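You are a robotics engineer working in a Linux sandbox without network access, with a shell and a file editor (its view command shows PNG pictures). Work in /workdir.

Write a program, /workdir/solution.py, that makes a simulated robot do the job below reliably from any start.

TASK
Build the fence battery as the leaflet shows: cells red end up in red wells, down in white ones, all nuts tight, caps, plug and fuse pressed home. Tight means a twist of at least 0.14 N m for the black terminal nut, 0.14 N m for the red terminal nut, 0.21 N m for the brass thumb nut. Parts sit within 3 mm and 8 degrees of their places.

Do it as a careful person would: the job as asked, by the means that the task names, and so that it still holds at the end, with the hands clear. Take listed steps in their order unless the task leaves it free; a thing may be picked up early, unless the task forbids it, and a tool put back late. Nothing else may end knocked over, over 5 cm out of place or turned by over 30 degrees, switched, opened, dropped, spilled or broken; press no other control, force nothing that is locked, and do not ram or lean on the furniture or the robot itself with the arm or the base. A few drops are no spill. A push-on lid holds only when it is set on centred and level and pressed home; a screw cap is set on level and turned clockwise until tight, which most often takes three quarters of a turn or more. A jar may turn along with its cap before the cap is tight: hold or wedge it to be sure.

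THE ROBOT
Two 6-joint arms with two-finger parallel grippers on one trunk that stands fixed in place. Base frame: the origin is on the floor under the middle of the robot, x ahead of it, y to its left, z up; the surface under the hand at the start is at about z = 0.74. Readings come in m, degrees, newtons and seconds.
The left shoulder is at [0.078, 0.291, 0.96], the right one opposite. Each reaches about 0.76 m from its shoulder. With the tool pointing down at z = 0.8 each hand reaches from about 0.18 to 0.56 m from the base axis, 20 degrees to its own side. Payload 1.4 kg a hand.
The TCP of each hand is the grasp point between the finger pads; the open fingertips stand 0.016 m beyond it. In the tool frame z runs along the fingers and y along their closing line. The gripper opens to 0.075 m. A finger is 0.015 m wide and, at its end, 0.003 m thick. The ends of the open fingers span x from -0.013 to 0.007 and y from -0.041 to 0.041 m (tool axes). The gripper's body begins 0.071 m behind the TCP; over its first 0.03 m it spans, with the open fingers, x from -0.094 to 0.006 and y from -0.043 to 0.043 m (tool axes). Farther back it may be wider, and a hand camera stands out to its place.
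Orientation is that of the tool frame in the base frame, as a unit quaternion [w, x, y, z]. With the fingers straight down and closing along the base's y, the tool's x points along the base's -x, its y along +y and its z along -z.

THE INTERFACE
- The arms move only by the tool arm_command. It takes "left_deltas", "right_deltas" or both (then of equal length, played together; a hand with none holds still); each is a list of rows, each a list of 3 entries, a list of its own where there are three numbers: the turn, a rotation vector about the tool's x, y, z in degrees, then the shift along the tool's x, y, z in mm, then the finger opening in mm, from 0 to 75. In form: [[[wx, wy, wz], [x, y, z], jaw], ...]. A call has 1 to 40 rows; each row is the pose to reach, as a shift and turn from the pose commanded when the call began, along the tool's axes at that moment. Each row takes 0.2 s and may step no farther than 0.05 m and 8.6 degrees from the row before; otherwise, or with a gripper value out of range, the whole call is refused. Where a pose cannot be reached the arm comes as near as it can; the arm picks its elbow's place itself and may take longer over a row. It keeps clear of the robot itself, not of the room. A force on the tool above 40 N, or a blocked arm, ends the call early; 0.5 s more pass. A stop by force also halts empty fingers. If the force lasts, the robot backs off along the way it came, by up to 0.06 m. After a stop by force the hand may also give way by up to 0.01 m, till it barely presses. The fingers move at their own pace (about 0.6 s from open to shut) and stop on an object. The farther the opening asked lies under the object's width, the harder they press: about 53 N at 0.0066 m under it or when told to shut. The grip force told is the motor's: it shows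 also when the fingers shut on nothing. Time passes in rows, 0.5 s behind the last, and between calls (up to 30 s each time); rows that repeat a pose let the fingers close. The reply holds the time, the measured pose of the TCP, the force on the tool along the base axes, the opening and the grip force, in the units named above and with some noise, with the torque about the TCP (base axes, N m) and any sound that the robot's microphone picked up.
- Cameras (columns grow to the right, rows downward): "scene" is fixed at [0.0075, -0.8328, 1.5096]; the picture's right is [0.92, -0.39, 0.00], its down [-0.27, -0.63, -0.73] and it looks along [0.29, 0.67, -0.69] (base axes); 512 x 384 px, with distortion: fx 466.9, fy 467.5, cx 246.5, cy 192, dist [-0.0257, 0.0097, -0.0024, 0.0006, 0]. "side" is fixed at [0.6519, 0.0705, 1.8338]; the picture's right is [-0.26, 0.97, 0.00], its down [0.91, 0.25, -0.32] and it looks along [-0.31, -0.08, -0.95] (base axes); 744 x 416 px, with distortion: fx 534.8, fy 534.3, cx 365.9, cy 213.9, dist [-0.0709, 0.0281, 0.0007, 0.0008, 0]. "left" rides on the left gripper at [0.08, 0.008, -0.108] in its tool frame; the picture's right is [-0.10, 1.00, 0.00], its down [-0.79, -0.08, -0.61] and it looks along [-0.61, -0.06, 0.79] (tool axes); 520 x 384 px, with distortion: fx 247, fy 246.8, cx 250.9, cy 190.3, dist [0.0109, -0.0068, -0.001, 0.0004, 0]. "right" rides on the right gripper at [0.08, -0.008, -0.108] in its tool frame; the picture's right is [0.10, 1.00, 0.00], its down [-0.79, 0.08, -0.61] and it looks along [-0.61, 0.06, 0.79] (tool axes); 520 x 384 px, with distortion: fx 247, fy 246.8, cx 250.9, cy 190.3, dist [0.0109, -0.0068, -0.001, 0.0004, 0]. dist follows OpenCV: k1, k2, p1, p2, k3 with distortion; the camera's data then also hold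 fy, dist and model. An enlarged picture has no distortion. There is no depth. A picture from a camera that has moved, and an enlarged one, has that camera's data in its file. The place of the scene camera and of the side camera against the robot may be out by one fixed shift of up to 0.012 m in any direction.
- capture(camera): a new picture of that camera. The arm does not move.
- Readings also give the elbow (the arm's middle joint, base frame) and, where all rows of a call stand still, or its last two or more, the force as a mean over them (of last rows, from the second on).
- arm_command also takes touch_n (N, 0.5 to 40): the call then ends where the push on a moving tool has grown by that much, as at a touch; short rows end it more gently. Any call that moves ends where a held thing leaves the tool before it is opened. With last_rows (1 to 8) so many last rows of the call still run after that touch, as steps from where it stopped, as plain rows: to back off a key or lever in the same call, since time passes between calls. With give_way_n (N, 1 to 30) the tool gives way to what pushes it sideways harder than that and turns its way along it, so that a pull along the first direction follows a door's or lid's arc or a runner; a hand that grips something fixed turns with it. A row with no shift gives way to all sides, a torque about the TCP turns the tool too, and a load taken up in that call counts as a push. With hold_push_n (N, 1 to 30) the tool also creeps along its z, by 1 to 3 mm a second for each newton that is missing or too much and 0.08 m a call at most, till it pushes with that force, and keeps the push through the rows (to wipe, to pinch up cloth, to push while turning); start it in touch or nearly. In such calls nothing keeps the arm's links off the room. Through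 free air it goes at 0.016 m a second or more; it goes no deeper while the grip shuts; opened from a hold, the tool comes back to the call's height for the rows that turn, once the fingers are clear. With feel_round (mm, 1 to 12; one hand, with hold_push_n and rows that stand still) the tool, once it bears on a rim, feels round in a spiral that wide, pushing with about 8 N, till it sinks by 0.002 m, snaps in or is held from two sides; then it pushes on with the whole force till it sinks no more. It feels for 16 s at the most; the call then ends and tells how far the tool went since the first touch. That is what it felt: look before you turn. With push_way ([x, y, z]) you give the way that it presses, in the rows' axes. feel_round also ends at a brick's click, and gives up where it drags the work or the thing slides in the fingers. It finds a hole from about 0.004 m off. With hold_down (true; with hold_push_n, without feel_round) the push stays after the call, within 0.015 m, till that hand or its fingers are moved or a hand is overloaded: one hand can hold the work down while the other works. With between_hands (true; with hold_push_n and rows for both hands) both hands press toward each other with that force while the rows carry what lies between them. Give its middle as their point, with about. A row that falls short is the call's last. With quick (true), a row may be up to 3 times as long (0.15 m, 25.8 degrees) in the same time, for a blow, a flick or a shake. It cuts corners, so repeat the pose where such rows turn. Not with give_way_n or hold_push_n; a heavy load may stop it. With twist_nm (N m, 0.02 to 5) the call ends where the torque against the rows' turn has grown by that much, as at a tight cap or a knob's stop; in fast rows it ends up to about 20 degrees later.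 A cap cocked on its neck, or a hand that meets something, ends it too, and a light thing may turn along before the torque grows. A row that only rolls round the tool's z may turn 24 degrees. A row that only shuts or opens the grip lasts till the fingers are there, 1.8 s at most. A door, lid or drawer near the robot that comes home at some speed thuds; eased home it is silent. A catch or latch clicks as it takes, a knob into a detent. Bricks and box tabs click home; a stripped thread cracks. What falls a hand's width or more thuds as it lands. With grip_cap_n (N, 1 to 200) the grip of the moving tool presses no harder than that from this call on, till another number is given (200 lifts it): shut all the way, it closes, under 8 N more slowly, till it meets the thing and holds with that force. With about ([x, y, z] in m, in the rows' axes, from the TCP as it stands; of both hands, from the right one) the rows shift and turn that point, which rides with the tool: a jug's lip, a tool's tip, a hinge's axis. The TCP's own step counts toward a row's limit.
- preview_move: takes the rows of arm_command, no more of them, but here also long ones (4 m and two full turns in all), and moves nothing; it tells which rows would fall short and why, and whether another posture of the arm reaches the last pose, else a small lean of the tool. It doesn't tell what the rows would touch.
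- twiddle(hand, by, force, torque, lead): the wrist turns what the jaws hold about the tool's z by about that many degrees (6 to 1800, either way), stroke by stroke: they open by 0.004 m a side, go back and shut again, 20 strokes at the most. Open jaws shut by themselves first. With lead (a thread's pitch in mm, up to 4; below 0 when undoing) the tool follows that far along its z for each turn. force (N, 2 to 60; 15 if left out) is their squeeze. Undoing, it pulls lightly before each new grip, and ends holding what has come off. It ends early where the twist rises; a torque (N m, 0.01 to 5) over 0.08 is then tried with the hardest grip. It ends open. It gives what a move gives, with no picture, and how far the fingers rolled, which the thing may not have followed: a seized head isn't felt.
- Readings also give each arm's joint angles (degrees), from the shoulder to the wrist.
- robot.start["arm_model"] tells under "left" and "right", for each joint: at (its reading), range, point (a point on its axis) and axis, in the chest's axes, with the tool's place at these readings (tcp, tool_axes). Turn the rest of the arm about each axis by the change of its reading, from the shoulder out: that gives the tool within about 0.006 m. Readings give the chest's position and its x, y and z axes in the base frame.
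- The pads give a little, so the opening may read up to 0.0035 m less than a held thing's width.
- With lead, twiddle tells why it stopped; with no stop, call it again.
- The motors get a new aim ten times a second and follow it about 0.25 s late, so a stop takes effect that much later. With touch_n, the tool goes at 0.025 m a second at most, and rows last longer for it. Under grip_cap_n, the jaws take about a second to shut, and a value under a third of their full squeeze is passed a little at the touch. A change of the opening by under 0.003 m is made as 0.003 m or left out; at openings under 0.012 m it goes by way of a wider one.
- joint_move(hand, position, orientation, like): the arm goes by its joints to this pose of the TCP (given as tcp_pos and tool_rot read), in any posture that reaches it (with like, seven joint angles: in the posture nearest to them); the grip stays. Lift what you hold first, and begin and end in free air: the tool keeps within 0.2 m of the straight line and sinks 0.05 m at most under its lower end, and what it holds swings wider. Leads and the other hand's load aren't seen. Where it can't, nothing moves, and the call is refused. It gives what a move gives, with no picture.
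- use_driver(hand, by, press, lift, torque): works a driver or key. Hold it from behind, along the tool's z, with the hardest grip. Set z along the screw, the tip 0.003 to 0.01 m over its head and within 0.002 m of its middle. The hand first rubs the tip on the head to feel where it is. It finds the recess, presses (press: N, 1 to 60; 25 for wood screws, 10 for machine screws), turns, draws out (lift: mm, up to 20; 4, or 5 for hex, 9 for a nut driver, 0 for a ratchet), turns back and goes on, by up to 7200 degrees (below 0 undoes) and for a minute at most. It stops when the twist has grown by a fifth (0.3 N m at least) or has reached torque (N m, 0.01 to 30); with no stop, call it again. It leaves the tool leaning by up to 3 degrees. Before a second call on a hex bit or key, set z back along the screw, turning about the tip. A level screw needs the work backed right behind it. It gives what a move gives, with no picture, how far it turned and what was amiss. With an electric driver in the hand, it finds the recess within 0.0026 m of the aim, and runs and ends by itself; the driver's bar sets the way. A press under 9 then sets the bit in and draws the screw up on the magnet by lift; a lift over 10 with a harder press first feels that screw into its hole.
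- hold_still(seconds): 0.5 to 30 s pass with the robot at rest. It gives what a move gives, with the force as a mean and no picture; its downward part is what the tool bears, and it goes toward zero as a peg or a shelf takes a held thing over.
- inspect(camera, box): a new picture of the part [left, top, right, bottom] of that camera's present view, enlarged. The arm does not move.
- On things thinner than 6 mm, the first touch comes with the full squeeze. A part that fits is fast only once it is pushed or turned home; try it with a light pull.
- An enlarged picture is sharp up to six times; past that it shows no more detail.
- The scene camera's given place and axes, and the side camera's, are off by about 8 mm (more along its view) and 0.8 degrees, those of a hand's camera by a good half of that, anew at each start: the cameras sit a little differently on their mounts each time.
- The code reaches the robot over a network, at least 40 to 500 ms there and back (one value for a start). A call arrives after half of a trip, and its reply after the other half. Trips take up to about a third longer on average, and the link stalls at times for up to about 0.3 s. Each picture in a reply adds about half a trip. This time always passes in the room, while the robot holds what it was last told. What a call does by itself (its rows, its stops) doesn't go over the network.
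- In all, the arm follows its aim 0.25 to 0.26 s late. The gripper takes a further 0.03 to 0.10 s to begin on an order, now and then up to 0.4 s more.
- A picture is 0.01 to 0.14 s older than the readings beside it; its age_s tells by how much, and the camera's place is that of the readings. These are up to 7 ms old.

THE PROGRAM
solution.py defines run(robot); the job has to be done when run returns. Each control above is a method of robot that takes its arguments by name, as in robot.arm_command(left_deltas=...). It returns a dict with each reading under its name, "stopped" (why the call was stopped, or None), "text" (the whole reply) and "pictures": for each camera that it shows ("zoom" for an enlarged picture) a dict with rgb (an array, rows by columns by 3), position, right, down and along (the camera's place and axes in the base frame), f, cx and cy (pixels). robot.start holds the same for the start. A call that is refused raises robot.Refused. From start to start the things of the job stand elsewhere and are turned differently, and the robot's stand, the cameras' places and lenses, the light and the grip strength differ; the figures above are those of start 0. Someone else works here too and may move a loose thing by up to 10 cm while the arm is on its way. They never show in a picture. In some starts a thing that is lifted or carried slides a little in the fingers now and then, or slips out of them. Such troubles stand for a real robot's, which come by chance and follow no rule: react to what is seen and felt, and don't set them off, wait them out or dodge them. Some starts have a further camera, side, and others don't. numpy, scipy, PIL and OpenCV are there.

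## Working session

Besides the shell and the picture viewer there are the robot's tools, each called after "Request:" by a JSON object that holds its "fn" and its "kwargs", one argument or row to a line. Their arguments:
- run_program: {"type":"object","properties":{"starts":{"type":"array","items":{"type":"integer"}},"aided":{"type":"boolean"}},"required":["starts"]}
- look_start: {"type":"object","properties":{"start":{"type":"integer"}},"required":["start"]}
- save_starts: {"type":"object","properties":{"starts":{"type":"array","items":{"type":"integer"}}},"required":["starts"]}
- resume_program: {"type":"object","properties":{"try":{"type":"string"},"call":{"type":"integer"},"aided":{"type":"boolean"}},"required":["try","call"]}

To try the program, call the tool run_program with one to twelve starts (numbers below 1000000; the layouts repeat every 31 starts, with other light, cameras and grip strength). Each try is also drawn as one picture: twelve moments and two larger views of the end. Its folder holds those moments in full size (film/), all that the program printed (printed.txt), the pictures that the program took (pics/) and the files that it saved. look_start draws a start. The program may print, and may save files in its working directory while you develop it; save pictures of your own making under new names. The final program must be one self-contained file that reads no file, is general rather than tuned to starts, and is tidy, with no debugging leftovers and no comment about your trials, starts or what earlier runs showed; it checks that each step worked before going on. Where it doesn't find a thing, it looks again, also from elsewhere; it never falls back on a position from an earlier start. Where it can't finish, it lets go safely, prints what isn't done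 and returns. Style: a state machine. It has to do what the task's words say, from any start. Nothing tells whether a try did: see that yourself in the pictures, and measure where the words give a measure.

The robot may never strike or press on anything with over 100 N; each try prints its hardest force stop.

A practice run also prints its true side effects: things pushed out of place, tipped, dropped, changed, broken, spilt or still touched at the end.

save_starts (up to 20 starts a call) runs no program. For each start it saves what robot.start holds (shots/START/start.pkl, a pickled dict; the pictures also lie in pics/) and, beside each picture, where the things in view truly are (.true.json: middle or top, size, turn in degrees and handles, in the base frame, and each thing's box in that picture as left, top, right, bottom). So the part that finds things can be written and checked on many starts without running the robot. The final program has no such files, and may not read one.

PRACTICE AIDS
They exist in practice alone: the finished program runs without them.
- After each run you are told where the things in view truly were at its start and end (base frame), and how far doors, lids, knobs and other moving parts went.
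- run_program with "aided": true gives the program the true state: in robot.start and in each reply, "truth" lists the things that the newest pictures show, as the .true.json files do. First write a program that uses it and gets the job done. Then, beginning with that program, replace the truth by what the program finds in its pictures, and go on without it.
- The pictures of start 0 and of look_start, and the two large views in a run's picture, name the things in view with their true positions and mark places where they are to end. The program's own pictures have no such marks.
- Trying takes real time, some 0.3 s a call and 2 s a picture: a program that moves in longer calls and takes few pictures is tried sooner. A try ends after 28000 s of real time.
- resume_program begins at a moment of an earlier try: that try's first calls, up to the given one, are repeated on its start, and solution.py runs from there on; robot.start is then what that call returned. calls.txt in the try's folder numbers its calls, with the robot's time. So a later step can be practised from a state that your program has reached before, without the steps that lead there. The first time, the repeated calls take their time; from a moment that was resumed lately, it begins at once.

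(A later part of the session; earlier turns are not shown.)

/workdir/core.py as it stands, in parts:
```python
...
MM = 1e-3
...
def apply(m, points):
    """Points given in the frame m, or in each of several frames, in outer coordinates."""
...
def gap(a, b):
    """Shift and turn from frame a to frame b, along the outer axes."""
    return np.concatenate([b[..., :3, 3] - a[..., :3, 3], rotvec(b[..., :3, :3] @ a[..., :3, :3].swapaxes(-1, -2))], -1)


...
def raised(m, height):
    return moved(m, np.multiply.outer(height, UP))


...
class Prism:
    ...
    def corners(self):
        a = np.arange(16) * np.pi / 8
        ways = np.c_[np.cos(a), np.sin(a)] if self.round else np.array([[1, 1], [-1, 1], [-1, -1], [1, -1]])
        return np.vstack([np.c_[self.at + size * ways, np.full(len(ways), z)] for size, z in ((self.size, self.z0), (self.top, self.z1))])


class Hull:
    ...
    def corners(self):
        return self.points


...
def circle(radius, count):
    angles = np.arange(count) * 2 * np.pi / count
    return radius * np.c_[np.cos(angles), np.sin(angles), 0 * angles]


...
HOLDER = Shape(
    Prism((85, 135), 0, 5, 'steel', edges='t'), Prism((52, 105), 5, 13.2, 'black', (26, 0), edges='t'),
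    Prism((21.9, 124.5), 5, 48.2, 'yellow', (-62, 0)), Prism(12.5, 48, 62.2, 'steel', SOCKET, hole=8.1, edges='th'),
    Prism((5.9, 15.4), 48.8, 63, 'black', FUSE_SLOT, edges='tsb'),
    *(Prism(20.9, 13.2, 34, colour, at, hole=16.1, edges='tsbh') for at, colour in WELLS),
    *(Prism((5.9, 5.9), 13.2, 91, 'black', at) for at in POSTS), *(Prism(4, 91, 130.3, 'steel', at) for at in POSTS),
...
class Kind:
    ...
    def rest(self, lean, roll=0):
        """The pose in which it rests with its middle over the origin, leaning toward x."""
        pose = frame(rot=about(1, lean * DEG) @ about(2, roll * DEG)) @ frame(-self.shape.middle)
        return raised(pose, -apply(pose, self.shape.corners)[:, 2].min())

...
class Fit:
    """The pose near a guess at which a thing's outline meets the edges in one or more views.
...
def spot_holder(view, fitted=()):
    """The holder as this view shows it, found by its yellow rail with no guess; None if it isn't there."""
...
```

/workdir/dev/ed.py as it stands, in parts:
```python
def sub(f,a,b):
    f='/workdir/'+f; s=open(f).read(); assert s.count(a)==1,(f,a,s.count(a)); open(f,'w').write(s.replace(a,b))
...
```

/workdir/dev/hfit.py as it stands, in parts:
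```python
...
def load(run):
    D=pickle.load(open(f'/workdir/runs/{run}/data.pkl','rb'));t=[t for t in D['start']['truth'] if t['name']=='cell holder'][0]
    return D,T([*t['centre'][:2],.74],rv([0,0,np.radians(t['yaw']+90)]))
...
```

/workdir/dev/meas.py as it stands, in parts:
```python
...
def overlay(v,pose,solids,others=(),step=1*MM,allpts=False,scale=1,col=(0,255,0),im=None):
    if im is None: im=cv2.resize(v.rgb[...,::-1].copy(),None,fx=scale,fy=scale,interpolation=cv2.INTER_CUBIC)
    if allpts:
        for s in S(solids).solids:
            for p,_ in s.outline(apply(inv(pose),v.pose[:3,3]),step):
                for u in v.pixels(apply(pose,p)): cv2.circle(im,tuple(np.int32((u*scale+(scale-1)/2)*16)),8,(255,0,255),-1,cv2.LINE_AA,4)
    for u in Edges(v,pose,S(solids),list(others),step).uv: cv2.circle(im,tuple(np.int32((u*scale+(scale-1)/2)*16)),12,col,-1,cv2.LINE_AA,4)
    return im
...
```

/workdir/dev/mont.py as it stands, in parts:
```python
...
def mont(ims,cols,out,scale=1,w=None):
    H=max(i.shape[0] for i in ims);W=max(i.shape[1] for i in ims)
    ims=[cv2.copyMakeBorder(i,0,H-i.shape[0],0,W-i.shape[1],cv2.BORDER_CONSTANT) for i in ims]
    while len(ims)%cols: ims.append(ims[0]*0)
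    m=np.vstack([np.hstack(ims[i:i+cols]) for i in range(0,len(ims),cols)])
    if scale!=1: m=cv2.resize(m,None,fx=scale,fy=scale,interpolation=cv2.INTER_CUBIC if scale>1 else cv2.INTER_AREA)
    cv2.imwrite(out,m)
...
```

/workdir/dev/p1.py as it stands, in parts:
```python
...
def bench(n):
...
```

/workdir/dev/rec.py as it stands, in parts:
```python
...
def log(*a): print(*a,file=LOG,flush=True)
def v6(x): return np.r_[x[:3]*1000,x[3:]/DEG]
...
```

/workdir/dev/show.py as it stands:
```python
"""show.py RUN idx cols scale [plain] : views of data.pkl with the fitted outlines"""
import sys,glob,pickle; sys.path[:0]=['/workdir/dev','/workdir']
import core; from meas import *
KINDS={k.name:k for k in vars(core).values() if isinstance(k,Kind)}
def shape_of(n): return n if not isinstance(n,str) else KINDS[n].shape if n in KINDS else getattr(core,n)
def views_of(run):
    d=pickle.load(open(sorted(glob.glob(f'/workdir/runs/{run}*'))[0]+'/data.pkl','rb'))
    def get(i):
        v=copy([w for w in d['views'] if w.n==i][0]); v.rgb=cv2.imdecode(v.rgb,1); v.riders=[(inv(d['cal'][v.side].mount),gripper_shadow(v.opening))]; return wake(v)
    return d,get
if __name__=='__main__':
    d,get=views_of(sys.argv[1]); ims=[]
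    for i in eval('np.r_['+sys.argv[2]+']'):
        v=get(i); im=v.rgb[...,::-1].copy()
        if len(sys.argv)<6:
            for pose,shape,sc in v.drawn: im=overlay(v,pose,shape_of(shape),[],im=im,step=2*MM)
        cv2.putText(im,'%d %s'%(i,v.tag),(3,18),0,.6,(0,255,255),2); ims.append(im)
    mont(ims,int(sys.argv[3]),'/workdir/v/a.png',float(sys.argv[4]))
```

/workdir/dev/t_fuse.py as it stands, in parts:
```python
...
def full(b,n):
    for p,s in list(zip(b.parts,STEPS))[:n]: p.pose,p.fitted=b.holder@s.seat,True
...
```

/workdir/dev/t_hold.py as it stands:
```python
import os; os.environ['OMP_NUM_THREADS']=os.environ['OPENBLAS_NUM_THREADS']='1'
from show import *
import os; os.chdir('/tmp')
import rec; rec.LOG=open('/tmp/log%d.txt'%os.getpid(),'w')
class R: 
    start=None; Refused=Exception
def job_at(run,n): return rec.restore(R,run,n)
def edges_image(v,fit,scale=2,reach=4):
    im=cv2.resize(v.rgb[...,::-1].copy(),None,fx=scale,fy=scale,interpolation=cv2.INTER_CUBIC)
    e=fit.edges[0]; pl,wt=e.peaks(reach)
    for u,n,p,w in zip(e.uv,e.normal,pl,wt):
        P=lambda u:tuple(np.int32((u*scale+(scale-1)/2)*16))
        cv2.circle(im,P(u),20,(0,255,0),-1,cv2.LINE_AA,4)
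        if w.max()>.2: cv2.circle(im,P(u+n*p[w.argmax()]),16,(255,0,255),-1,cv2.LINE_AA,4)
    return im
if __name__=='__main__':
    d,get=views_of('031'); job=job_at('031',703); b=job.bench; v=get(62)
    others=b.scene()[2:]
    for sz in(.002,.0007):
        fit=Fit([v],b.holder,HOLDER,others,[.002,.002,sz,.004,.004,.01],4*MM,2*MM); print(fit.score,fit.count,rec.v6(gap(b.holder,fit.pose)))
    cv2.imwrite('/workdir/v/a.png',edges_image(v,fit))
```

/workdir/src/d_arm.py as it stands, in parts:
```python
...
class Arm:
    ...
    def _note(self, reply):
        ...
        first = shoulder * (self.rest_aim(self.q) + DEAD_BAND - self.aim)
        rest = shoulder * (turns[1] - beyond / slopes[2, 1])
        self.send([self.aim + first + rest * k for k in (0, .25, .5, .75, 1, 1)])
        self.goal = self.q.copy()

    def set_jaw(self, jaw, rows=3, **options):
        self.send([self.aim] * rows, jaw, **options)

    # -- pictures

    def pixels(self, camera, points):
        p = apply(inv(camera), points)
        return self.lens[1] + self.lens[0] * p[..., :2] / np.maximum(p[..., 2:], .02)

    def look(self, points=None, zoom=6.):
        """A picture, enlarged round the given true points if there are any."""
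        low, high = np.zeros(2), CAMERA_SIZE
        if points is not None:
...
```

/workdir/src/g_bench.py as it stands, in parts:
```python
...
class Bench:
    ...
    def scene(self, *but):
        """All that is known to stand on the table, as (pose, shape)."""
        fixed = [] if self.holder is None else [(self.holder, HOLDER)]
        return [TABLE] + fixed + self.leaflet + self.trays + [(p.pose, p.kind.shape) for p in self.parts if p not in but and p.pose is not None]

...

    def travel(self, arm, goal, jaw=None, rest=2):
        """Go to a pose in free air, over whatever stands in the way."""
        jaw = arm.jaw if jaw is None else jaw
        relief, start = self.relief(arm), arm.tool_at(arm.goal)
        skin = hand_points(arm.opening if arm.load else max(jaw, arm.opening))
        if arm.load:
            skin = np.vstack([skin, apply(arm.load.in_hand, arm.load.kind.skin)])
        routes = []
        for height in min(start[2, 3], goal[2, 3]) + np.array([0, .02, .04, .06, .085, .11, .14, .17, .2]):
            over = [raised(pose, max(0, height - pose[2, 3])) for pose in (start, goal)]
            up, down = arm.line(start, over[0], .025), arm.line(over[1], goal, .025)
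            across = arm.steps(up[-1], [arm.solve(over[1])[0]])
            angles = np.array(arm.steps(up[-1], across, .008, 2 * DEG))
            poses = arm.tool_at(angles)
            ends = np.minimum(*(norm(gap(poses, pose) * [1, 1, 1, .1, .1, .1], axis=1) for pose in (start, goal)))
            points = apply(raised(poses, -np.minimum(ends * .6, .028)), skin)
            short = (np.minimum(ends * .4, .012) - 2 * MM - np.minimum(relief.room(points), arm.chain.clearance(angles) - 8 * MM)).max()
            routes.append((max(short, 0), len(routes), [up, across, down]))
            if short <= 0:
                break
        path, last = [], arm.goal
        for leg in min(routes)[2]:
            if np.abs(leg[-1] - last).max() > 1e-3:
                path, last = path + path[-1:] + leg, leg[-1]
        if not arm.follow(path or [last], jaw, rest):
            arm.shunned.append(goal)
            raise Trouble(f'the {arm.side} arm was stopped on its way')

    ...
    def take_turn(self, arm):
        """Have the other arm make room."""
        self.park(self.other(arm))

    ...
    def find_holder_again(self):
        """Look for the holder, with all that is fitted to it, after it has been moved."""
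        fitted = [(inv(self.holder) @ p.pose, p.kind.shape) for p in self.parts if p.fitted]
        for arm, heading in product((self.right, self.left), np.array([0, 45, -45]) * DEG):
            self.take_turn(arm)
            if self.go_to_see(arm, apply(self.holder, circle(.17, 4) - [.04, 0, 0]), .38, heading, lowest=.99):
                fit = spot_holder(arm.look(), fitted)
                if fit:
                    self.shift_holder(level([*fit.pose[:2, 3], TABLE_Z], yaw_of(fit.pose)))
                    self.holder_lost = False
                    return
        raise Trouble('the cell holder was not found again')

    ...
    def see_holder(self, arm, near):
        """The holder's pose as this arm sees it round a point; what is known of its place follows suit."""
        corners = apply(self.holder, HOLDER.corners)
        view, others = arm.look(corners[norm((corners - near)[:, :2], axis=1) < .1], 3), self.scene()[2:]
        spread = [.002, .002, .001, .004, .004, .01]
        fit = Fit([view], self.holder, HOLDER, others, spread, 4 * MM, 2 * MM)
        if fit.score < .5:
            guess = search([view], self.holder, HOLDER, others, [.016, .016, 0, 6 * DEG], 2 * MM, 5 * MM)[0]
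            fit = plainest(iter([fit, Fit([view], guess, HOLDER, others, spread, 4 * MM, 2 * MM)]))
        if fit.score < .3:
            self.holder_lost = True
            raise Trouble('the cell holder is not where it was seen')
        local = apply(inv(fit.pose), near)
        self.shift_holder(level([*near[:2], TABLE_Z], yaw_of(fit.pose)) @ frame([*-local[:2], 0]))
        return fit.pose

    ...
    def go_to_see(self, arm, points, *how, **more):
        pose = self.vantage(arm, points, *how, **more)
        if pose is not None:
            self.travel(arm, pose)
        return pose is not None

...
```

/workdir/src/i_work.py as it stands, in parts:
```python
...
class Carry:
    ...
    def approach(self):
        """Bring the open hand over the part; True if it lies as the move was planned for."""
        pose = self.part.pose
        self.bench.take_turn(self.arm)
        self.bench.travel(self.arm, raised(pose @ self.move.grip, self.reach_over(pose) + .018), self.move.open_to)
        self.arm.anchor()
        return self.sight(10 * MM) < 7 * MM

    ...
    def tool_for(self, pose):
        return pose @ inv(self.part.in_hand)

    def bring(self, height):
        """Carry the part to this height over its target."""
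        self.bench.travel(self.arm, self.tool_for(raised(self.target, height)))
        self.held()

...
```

Request:
{"fn": "resume_program", "kwargs": {
  "try": "049_start49",
  "call": 181
}}

```text
start 49: the program ran to its end; ended at 340 s after 8 calls; force stops 0; side effects: pack cell is still touched; picture: runs/051_start49/film.png
truly, at the start (base frame, m): cell holder middle [0.5, -0.127, 0.806], turned -92.0 degrees; lithium cell middle [0.593, 0.074, 0.784], turned -90.0 degrees; lithium cell middle [0.528, 0.074, 0.784], turned 90.0 degrees; lithium cell middle [0.593, 0.136, 0.784], turned -90.0 degrees; lithium cell middle [0.528, 0.136, 0.784], turned 90.0 degrees; lithium cell middle [0.593, 0.198, 0.784], turned -90.0 degrees; lithium cell middle [0.528, 0.198, 0.784], turned 90.0 degrees; lithium cell middle [0.593, 0.26, 0.784], turned -90.0 degrees; lithium cell middle [0.528, 0.26, 0.784], turned 90.0 degrees; copper link plate middle [0.497, -0.361, 0.757], turned -90.0 degrees; copper link plate middle [0.497, -0.481, 0.757], turned -90.0 degrees; clear terminal guard middle [0.592, -0.421, 0.769], turned -90.0 degrees; black terminal nut middle [0.374, 0.302, 0.759], turned 165.0 degrees; red terminal nut middle [0.443, 0.198, 0.759], turned -90.0 degrees; brass thumb nut middle [0.38, -0.322, 0.756], turned 169.0 degrees; white stud cap middle [0.381, -0.549, 0.758], turned -20.0 degrees
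truly, at the end (base frame, m): cell holder middle [0.5, -0.127, 0.806], turned -92.0 degrees; lithium cell middle [0.553, -0.054, 0.791], turned -84.0 degrees; lithium cell middle [0.528, 0.074, 0.784], turned 90.0 degrees; lithium cell middle [0.547, -0.158, 0.824], turned -134.0 degrees; lithium cell middle [0.528, 0.136, 0.784], turned 90.0 degrees; lithium cell middle [0.593, 0.198, 0.784], turned -90.0 degrees; lithium cell middle [0.528, 0.198, 0.784], turned 90.0 degrees; lithium cell middle [0.593, 0.26, 0.784], turned -90.0 degrees; lithium cell middle [0.528, 0.26, 0.784], turned 90.0 degrees; copper link plate middle [0.497, -0.361, 0.757], turned -90.0 degrees; copper link plate middle [0.497, -0.481, 0.757], turned -90.0 degrees; clear terminal guard middle [0.592, -0.421, 0.769], turned -90.0 degrees; black terminal nut middle [0.374, 0.302, 0.759], turned 165.0 degrees; red terminal nut middle [0.443, 0.198, 0.759], turned -90.0 degrees; brass thumb nut middle [0.38, -0.322, 0.756], turned 169.0 degrees; white stud cap middle [0.381, -0.549, 0.758], turned -20.0 degrees
None 0.097 [55.6 48.3 60.4] 0.67 [-23.1  -6.3 -11.5  -1.3   4.5   0.2] None
None 0.085 [55.3 48.3 60.2] 0.68 [-16.   -4.2  -9.3  -1.    3.4   0.2] None
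None 0.086 [55.3 48.3 60.1] 0.66 [-5.8 -1.4 -3.3 -0.4  1.6  0.2] None
None 0.111 [55.3 48.8 60. ] 0.66 [ 0.3  0.2  0.4 -0.2  0.5  0.1] None
None 0.089 [55.3 48.7 60. ] 0.66 [ 2.5  0.7  1.9 -0.   0.1  0.2] None
None 0.114 [55.3 48.8 60. ] 0.66 [ 2.5  0.7  1.9 -0.   0.1  0.2] None
None 0.112 [55.3 48.8 60. ] 0.66 [ 2.5  0.7  1.9 -0.   0.1  0.2] None
None 0.116 [55.3 48.8 60. ] 0.66 [ 2.5  0.7  1.9 -0.   0.1  0.2] None
['stopped', 'text', '1.58 times; it has an f, cx and cy of its own', 'pictures'] ['position', 'right', 'down', 'along', 'f', 'cx', 'cy', 'age_s', 'rgb']
```

```bash
cd /workdir/dev; cat > t_ring.py <<'E'
from t_hold import *
import re
np.set_printoptions(precision=2,suppress=True,linewidth=200)
rows=[]
for run in sorted(glob.glob('/workdir/runs/%s_*'%sys.argv[1])):
    d=pickle.load(open(run+'/data.pkl','rb')); L=[l.split() for l in open(run+'/calls.txt') if l[0].isdigit()]
    ins=[(float(l[1]),L[i-1][3]) for i,l in enumerate(L) if l[3]=='inspect']; ts=np.array([c['t'] for c in d['calls']])
    res={}
    for l in open(run+'/log.txt'):
        m=re.match(r'  (holder|learn|sight) (\d+) .*\[(.*)\]',l)
        if m and 'LOST' not in l: res[int(m[2])]=np.array(m[3].split(),float)
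    for v,(t,prev) in zip(d['views'],ins):
        if prev!='arm_command': continue
        c=d['calls'][np.searchsorted(ts,t-.01)-1]
        if c['side']!=v.side: continue
        rows.append((run[-7:],v.n,v.tag,c['n'],np.abs(v.q-c['q'])[1:4].max()/DEG,c['q'][1]/DEG,np.linalg.norm(res.get(v.n,np.full(6,np.nan))[:3]),(c['aim']-c['q'])[1]/DEG))
dq=np.array([r[4] for r in rows]); err=np.array([r[6] for r in rows]); tag=np.array([r[2] for r in rows])
print(len(rows),np.percentile(dq,[50,75,90,95,99]))
for t in set(tag):
    m=tag==t; print(t,m.sum(),[(lo,int((m&(dq>=lo)&(dq<hi)).sum()),round(float(np.nanmean(np.r_[err[m&(dq>=lo)&(dq<hi)],np.nan])),1)) for lo,hi in ((0,.07),(.07,.12),(.12,.2),(.2,.4),(.4,9))])
for r in sorted(rows,key=lambda r:-r[4])[:25]: print(*[round(x,2) if isinstance(x,float) else x for x in r])
E
python3 t_ring.py 049 2>&1 | grep -v Warn | grep -v "print(t"
```

```text
2813 [ 0.11  0.2   0.4   3.4  29.22]
survey 366 [(0, 122, nan), (0.07, 128, nan), (0.12, 66, nan), (0.2, 24, nan), (0.4, 11, nan)]
find_tray 20 [(0, 8, nan), (0.07, 6, nan), (0.12, 2, nan), (0.2, 0, nan), (0.4, 0, nan)]
measure 209 [(0, 61, nan), (0.07, 73, nan), (0.12, 39, nan), (0.2, 10, nan), (0.4, 21, nan)]
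find_fingers 60 [(0, 46, nan), (0.07, 10, nan), (0.12, 4, nan), (0.2, 0, nan), (0.4, 0, nan)]
sight 242 [(0, 66, 1.8), (0.07, 80, 1.5), (0.12, 47, 1.8), (0.2, 30, 1.7), (0.4, 19, 1.7)]
examine 72 [(0, 21, nan), (0.07, 16, nan), (0.12, 12, nan), (0.2, 14, nan), (0.4, 5, nan)]
see_holder 1645 [(0, 392, 1.2), (0.07, 411, 1.3), (0.12, 365, 1.3), (0.2, 304, 1.1), (0.4, 128, 1.3)]
calibrate 175 [(0, 41, 2.3), (0.07, 36, 1.8), (0.12, 49, 2.0), (0.2, 28, 2.9), (0.4, 12, 1.4)]
find_holder 11 [(0, 4, 4.0), (0.07, 6, 1.7), (0.12, 0, nan), (0.2, 0, nan), (0.4, 1, 5.2)]
find_holder_again 13 [(0, 6, nan), (0.07, 3, nan), (0.12, 3, nan), (0.2, 1, nan), (0.4, 0, nan)]
start48 11 calibrate 8 73.71 41.63 1.55 1.3
start48 123 see_holder 15 72.25 11.7 2.77 -0.46
start40 33 calibrate 8 70.38 49.89 1.12 1.58
start48 188 see_holder 16 68.99 9.21 1.66 -0.11
start40 11 calibrate 8 66.92 41.09 1.91 0.76
start48 71 see_holder 16 62.46 21.23 1.68 -0.61
start40 303 measure 15 62.08 16.11 nan 0.15
start50 67 see_holder 15 61.4 65.06 1.75 -0.85
start40 38 find_tray 9 60.67 50.89 nan 2.33
start40 653 see_holder 16 56.82 62.67 1.36 -0.84
start40 12 calibrate 10 56.78 -5.12 1.37 -0.6
start48 38 find_tray 9 53.81 42.84 nan 1.1
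start48 162 see_holder 15 51.0 23.7 1.44 -0.67
start40 34 calibrate 10 50.84 7.88 0.71 -1.24
start40 307 see_holder 16 50.69 22.08 0.65 -0.26
start40 485 see_holder 15 50.62 21.41 0.65 -0.3
start40 132 see_holder 15 48.81 31.66 1.63 -0.66
start40 638 see_holder 15 47.28 15.0 0.95 -0.41
start50 33 calibrate 10 45.29 49.74 3.15 -2.12
start48 16 find_tray 9 42.08 23.79 nan 0.91
start48 428 see_holder 16 41.78 43.83 0.66 -0.15
start40 171 see_holder 15 41.42 28.55 3.45 -0.67
start48 302 see_holder 15 35.7 18.43 2.64 -0.45
start40 16 find_tray 9 35.55 32.41 nan 0.86
start50 112 measure 16 34.29 45.33 nan -0.64
```

```bash
cd /workdir/dev; cat > /tmp/h.py <<'E'
from t_hold import *
from rec import v6
np.set_printoptions(precision=1,suppress=True,linewidth=200)
d,get=views_of('049_start49'); H=job_at('049_start49',180).bench.holder; ims=[]
for i,n in ((72,180),(73,180),(114,285),(116,292),(117,292),(132,334),(133,334),(134,334),(135,334)):
    j=job_at('049_start49',n); b=j.bench; v=get(i); arm=b.right if v.side=='right' else b.left
    if arm.load: v.riders.append((inv(arm.mount)@arm.load.in_hand,arm.load.kind.shape))
    fitted=[(inv(b.holder)@p.pose,p.kind.shape) for p in b.parts if p.fitted]
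    f=spot_holder(v,fitted); oth=lambda g:[(g@p,s) for p,s in fitted]
    g=Fit([v],H,HOLDER,oth(H),[.004,.004,.002,.006,.006,.02],10*MM)
    print(i,v.side,v.tag,f and ('%.2f n%d'%(f.score,f.count),v6(gap(H,f.pose))),'| true %.2f n%d'%(g.score,g.count),v6(gap(H,g.pose)))
    ims.append(overlay(v,f.pose if f else H,HOLDER,[],im=v.rgb[...,::-1].copy(),step=4*MM))
mont(ims,3,'/workdir/v/a.png',.9)
E
python3 - < /tmp/h.py
```

```text
72 right find_holder_again None | true 0.24 n351 [ 1.2  3.1  1.8 -0.1  0.3  2.2]
73 right find_holder_again ('0.74 n371', array([-1.5, -5.7, -0.3, -0.3,  0.2, -0.1])) | true 0.75 n366 [-1.2 -5.6 -0.3 -0.2  0.1 -0.1]
114 right find_holder_again ('0.62 n325', array([-61. , -22.1, -29.5,  -1.2,   6.6,   0.5])) | true 0.35 n321 [-4.1 -0.6  0.8  0.1  0.2 -1. ]
116 right find_holder_again None | true 0.80 n586 [-1.4 -2.1 -0.6  0.  -0.1 -0.1]
117 right find_holder_again ('0.55 n510', array([  -6.9, -106.1,   -2.5,   -0. ,   -0.2,   -0.5])) | true 0.81 n666 [-0.8 -2.5 -0.4  0.2  0.  -0.2]
132 right find_holder_again None | true 0.75 n267 [-4.2 -6.3 -5.  -0.3  0.1  0. ]
133 right find_holder_again None | true 0.75 n269 [-3.7 -7.1 -4.7 -0.3  0.1 -0.3]
134 right find_holder_again None | true 0.74 n268 [-3.9 -7.5 -4.4 -0.3  0.1 -0.3]
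135 left find_holder_again ('0.72 n654', array([ 1.2, -2.6,  0.5, -0.3, -0.2,  0.1])) | true 0.72 n633 [ 1.  -2.5  0.6 -0.3 -0.1  0.1]
```

View /workdir/v/a.png

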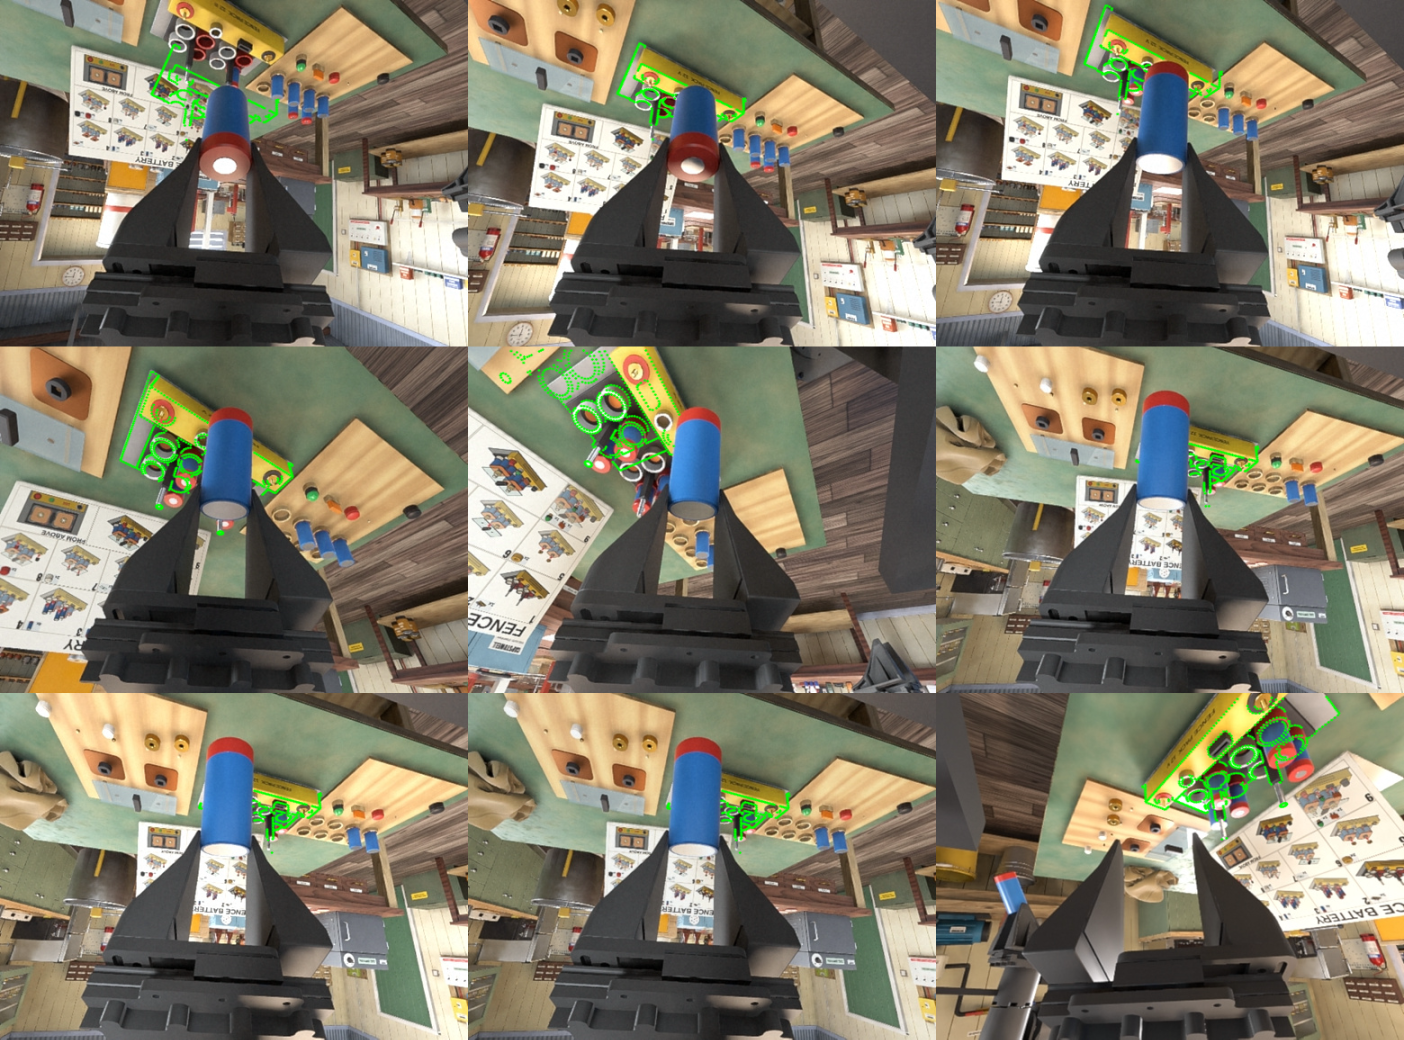

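```bash
cd /workdir/dev; cat ed.py; python3 - <<'E'
from ed import *
sub('src/g_bench.py',"def travel(self, arm, goal, jaw=None, rest=2):\n        \"\"\"Go to a pose in free air, over whatever stands in the way.\"\"\"","def travel(self, arm, goal, jaw=None, rest=6):\n        \"\"\"Go to a pose in free air, over whatever stands in the way, and let the arm come to rest.\"\"\"")
sub('src/g_bench.py',"""        for arm, heading in product((self.right, self.left), np.array([0, 45, -45]) * DEG):
            self.take_turn(arm)
            if self.go_to_see(arm, apply(self.holder, circle(.17, 4) - [.04, 0, 0]), .38, heading, lowest=.99):
                fit = spot_holder(arm.look(), fitted)
                if fit:
""","""        for heading, arm in product(np.array([0, 45, -45]) * DEG, [arm for arm in self.arms if not arm.load]):
            self.take_turn(arm)
            if self.go_to_see(arm, apply(self.holder, circle(.17, 4) - [.04, 0, 0]), .38, heading, lowest=.99):
                fit = spot_holder(arm.look(), fitted)
                if fit and abs(fit.pose[2, 3] - TABLE_Z) < .015:
""")
sub('src/g_bench.py',"""        view, others = arm.look(corners[norm((corners - near)[:, :2], axis=1) < .1], 3), self.scene()[2:]
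        spread = [.002, .002, .001, .004, .004, .01]
        fit = Fit([view], self.holder, HOLDER, others, spread, 4 * MM, 2 * MM)
        if fit.score < .5:
            guess""","""        corners, others = corners[norm((corners - near)[:, :2], axis=1) < .1], self.scene()[2:]
        spread = [.002, .002, .001, .004, .004, .01]
        fit = Fit([arm.look(corners, 3)], self.holder, HOLDER, others, spread, 4 * MM, 2 * MM)
        if fit.score < .5:
            arm.come_to_rest()
            view = arm.look(corners, 3)
            fit = Fit([view], self.holder, HOLDER, others, spread, 4 * MM, 2 * MM)
        if fit.score < .5:
            guess""")
sub('src/d_arm.py',"""    # -- pictures
""","""    def come_to_rest(self):
        self._note(self.robot.hold_still(seconds=1.5))

    # -- pictures
""")
sub('src/i_work.py',"""        self.bench.travel(self.arm, self.tool_for(raised(self.target, height)))
""","""        self.bench.take_turn(self.arm)
        self.bench.travel(self.arm, self.tool_for(raised(self.target, height)))
""")
E
cd ..; grep -n "white stud cap" runs/049_start40/log.txt | cut -c1-150 | head -60
```

```text
def sub(f,a,b):
    f='/workdir/'+f; s=open(f).read(); assert s.count(a)==1,(f,a,s.count(a)); open(f,'w').write(s.replace(a,b))
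def between(f,a,z,b):
    """replace from the start of a up to (not including) z"""
    f='/workdir/'+f; s=open(f).read(); assert s.count(a)==1,(f,a,s.count(a)); i=s.index(a); j=s.index(z,i+1) if z else len(s); open(f,'w').write(s[:i]+b+s[j:])
```

```bash
cd /workdir; grep -n "== .*cap\|TROUBLE" runs/049_start40/log.txt | cut -c1-110 | head -50; grep -n "locate.*cap" runs/049_start40/log.txt | cut -c1-200; grep -n "CAP" -A3 src/b_models.py | head -30
```

```text
679:== choose white cap call 679 t 1290 cpu 77
680:== approach white cap call 679 t 1290 cpu 77
684:== grasp white cap call 682 t 1296 cpu 78
690:== onward white cap call 689 t 1312 cpu 78
691:== insert white cap call 689 t 1312 cpu 78
701:== seat white cap call 701 t 1333 cpu 79
702:== press white cap call 702 t 1337 cpu 79
712:== release white cap call 710 t 1351 cpu 79
714:== check white cap call 713 t 1357 cpu 79
718:== choose white cap call 715 t 1357 cpu 80
719:== approach white cap call 715 t 1357 cpu 80
725:== grasp white cap call 724 t 1376 cpu 84
731:== onward white cap call 730 t 1389 cpu 84
732:== set_down white cap call 730 t 1389 cpu 84
736:== choose white cap call 737 t 1408 cpu 84
737:== approach white cap call 737 t 1408 cpu 84
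741:== grasp white cap call 740 t 1414 cpu 84
747:== onward white cap call 746 t 1427 cpu 84
748:== insert white cap call 746 t 1427 cpu 85
836:TROUBLE the white cap did not go into its place
837:== recover white cap call 869 t 1629 cpu 96
841:== onward white cap call 872 t 1635 cpu 96
842:== insert white cap call 872 t 1635 cpu 96
930:TROUBLE the white cap did not go into its place
931:== recover white cap call 996 t 1836 cpu 105
935:== onward white cap call 999 t 1843 cpu 105
936:== insert white cap call 999 t 1843 cpu 105
1024:TROUBLE the white cap did not go into its place
1025:== recover white cap call 1120 t 2032 cpu 113
1029:== onward white cap call 1123 t 2038 cpu 113
1030:== set_down white cap call 1123 t 2038 cpu 113
1034:== choose white cap call 1130 t 2055 cpu 113
1035:== approach white cap call 1130 t 2055 cpu 113
1039:== grasp white cap call 1133 t 2058 cpu 114
1045:== onward white cap call 1139 t 2071 cpu 114
1046:== insert white cap call 1139 t 2071 cpu 114
1134:TROUBLE the white cap did not go into its place
1135:== recover white cap call 1261 t 2269 cpu 125
1139:== onward white cap call 1264 t 2275 cpu 125
1140:== set_down white cap call 1264 t 2275 cpu 125
1143:TROUBLE something is in the way of setting the white cap down
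20:  locate white cap scores 1.02 0.61 0.35 0.32 0.26 0.26 (array([-156., -379.,    9.]), 0) (array([-147., -463.,   12.]), 102)
25:  locate white cap scores  (array([-156., -379.,    9.]), 0) (array([-147., -463.,   12.]), 102)
103:CAP = Kind('white cap', Shape(*lathe('white', (9, 0), (9, 14.8), (6, 17.9))), 18, (2, 4), lies=[9], props=(20, 60, 120, 180))
104-BLACK_NUT, RED_NUT = terminal_nut('black'), terminal_nut('red')
105-FUSE = Kind('fuse', Shape(Prism((3.95, 14.4), 12, 32.7, 'orange', edges='tsb'), *(Prism((.4, 3.8), 0, 12, 'glass', (0, y), edges='sb') for y in (6.7, -6.7))),
106-            (28.8, 8), (15, 18), 2, lies=(22, 27), props=(35, 65, 115, 180, (35, -90), (60, -90), (90, -90)))
--
110:LEFT_KINDS, RIGHT_KINDS = (CELL_DOWN, CELL_UP, RED_NUT, BLACK_NUT, PLUG, FUSE), (GUARD, PLATE, THUMB_NUT, CAP)
111-
112-
113-class Part:
```

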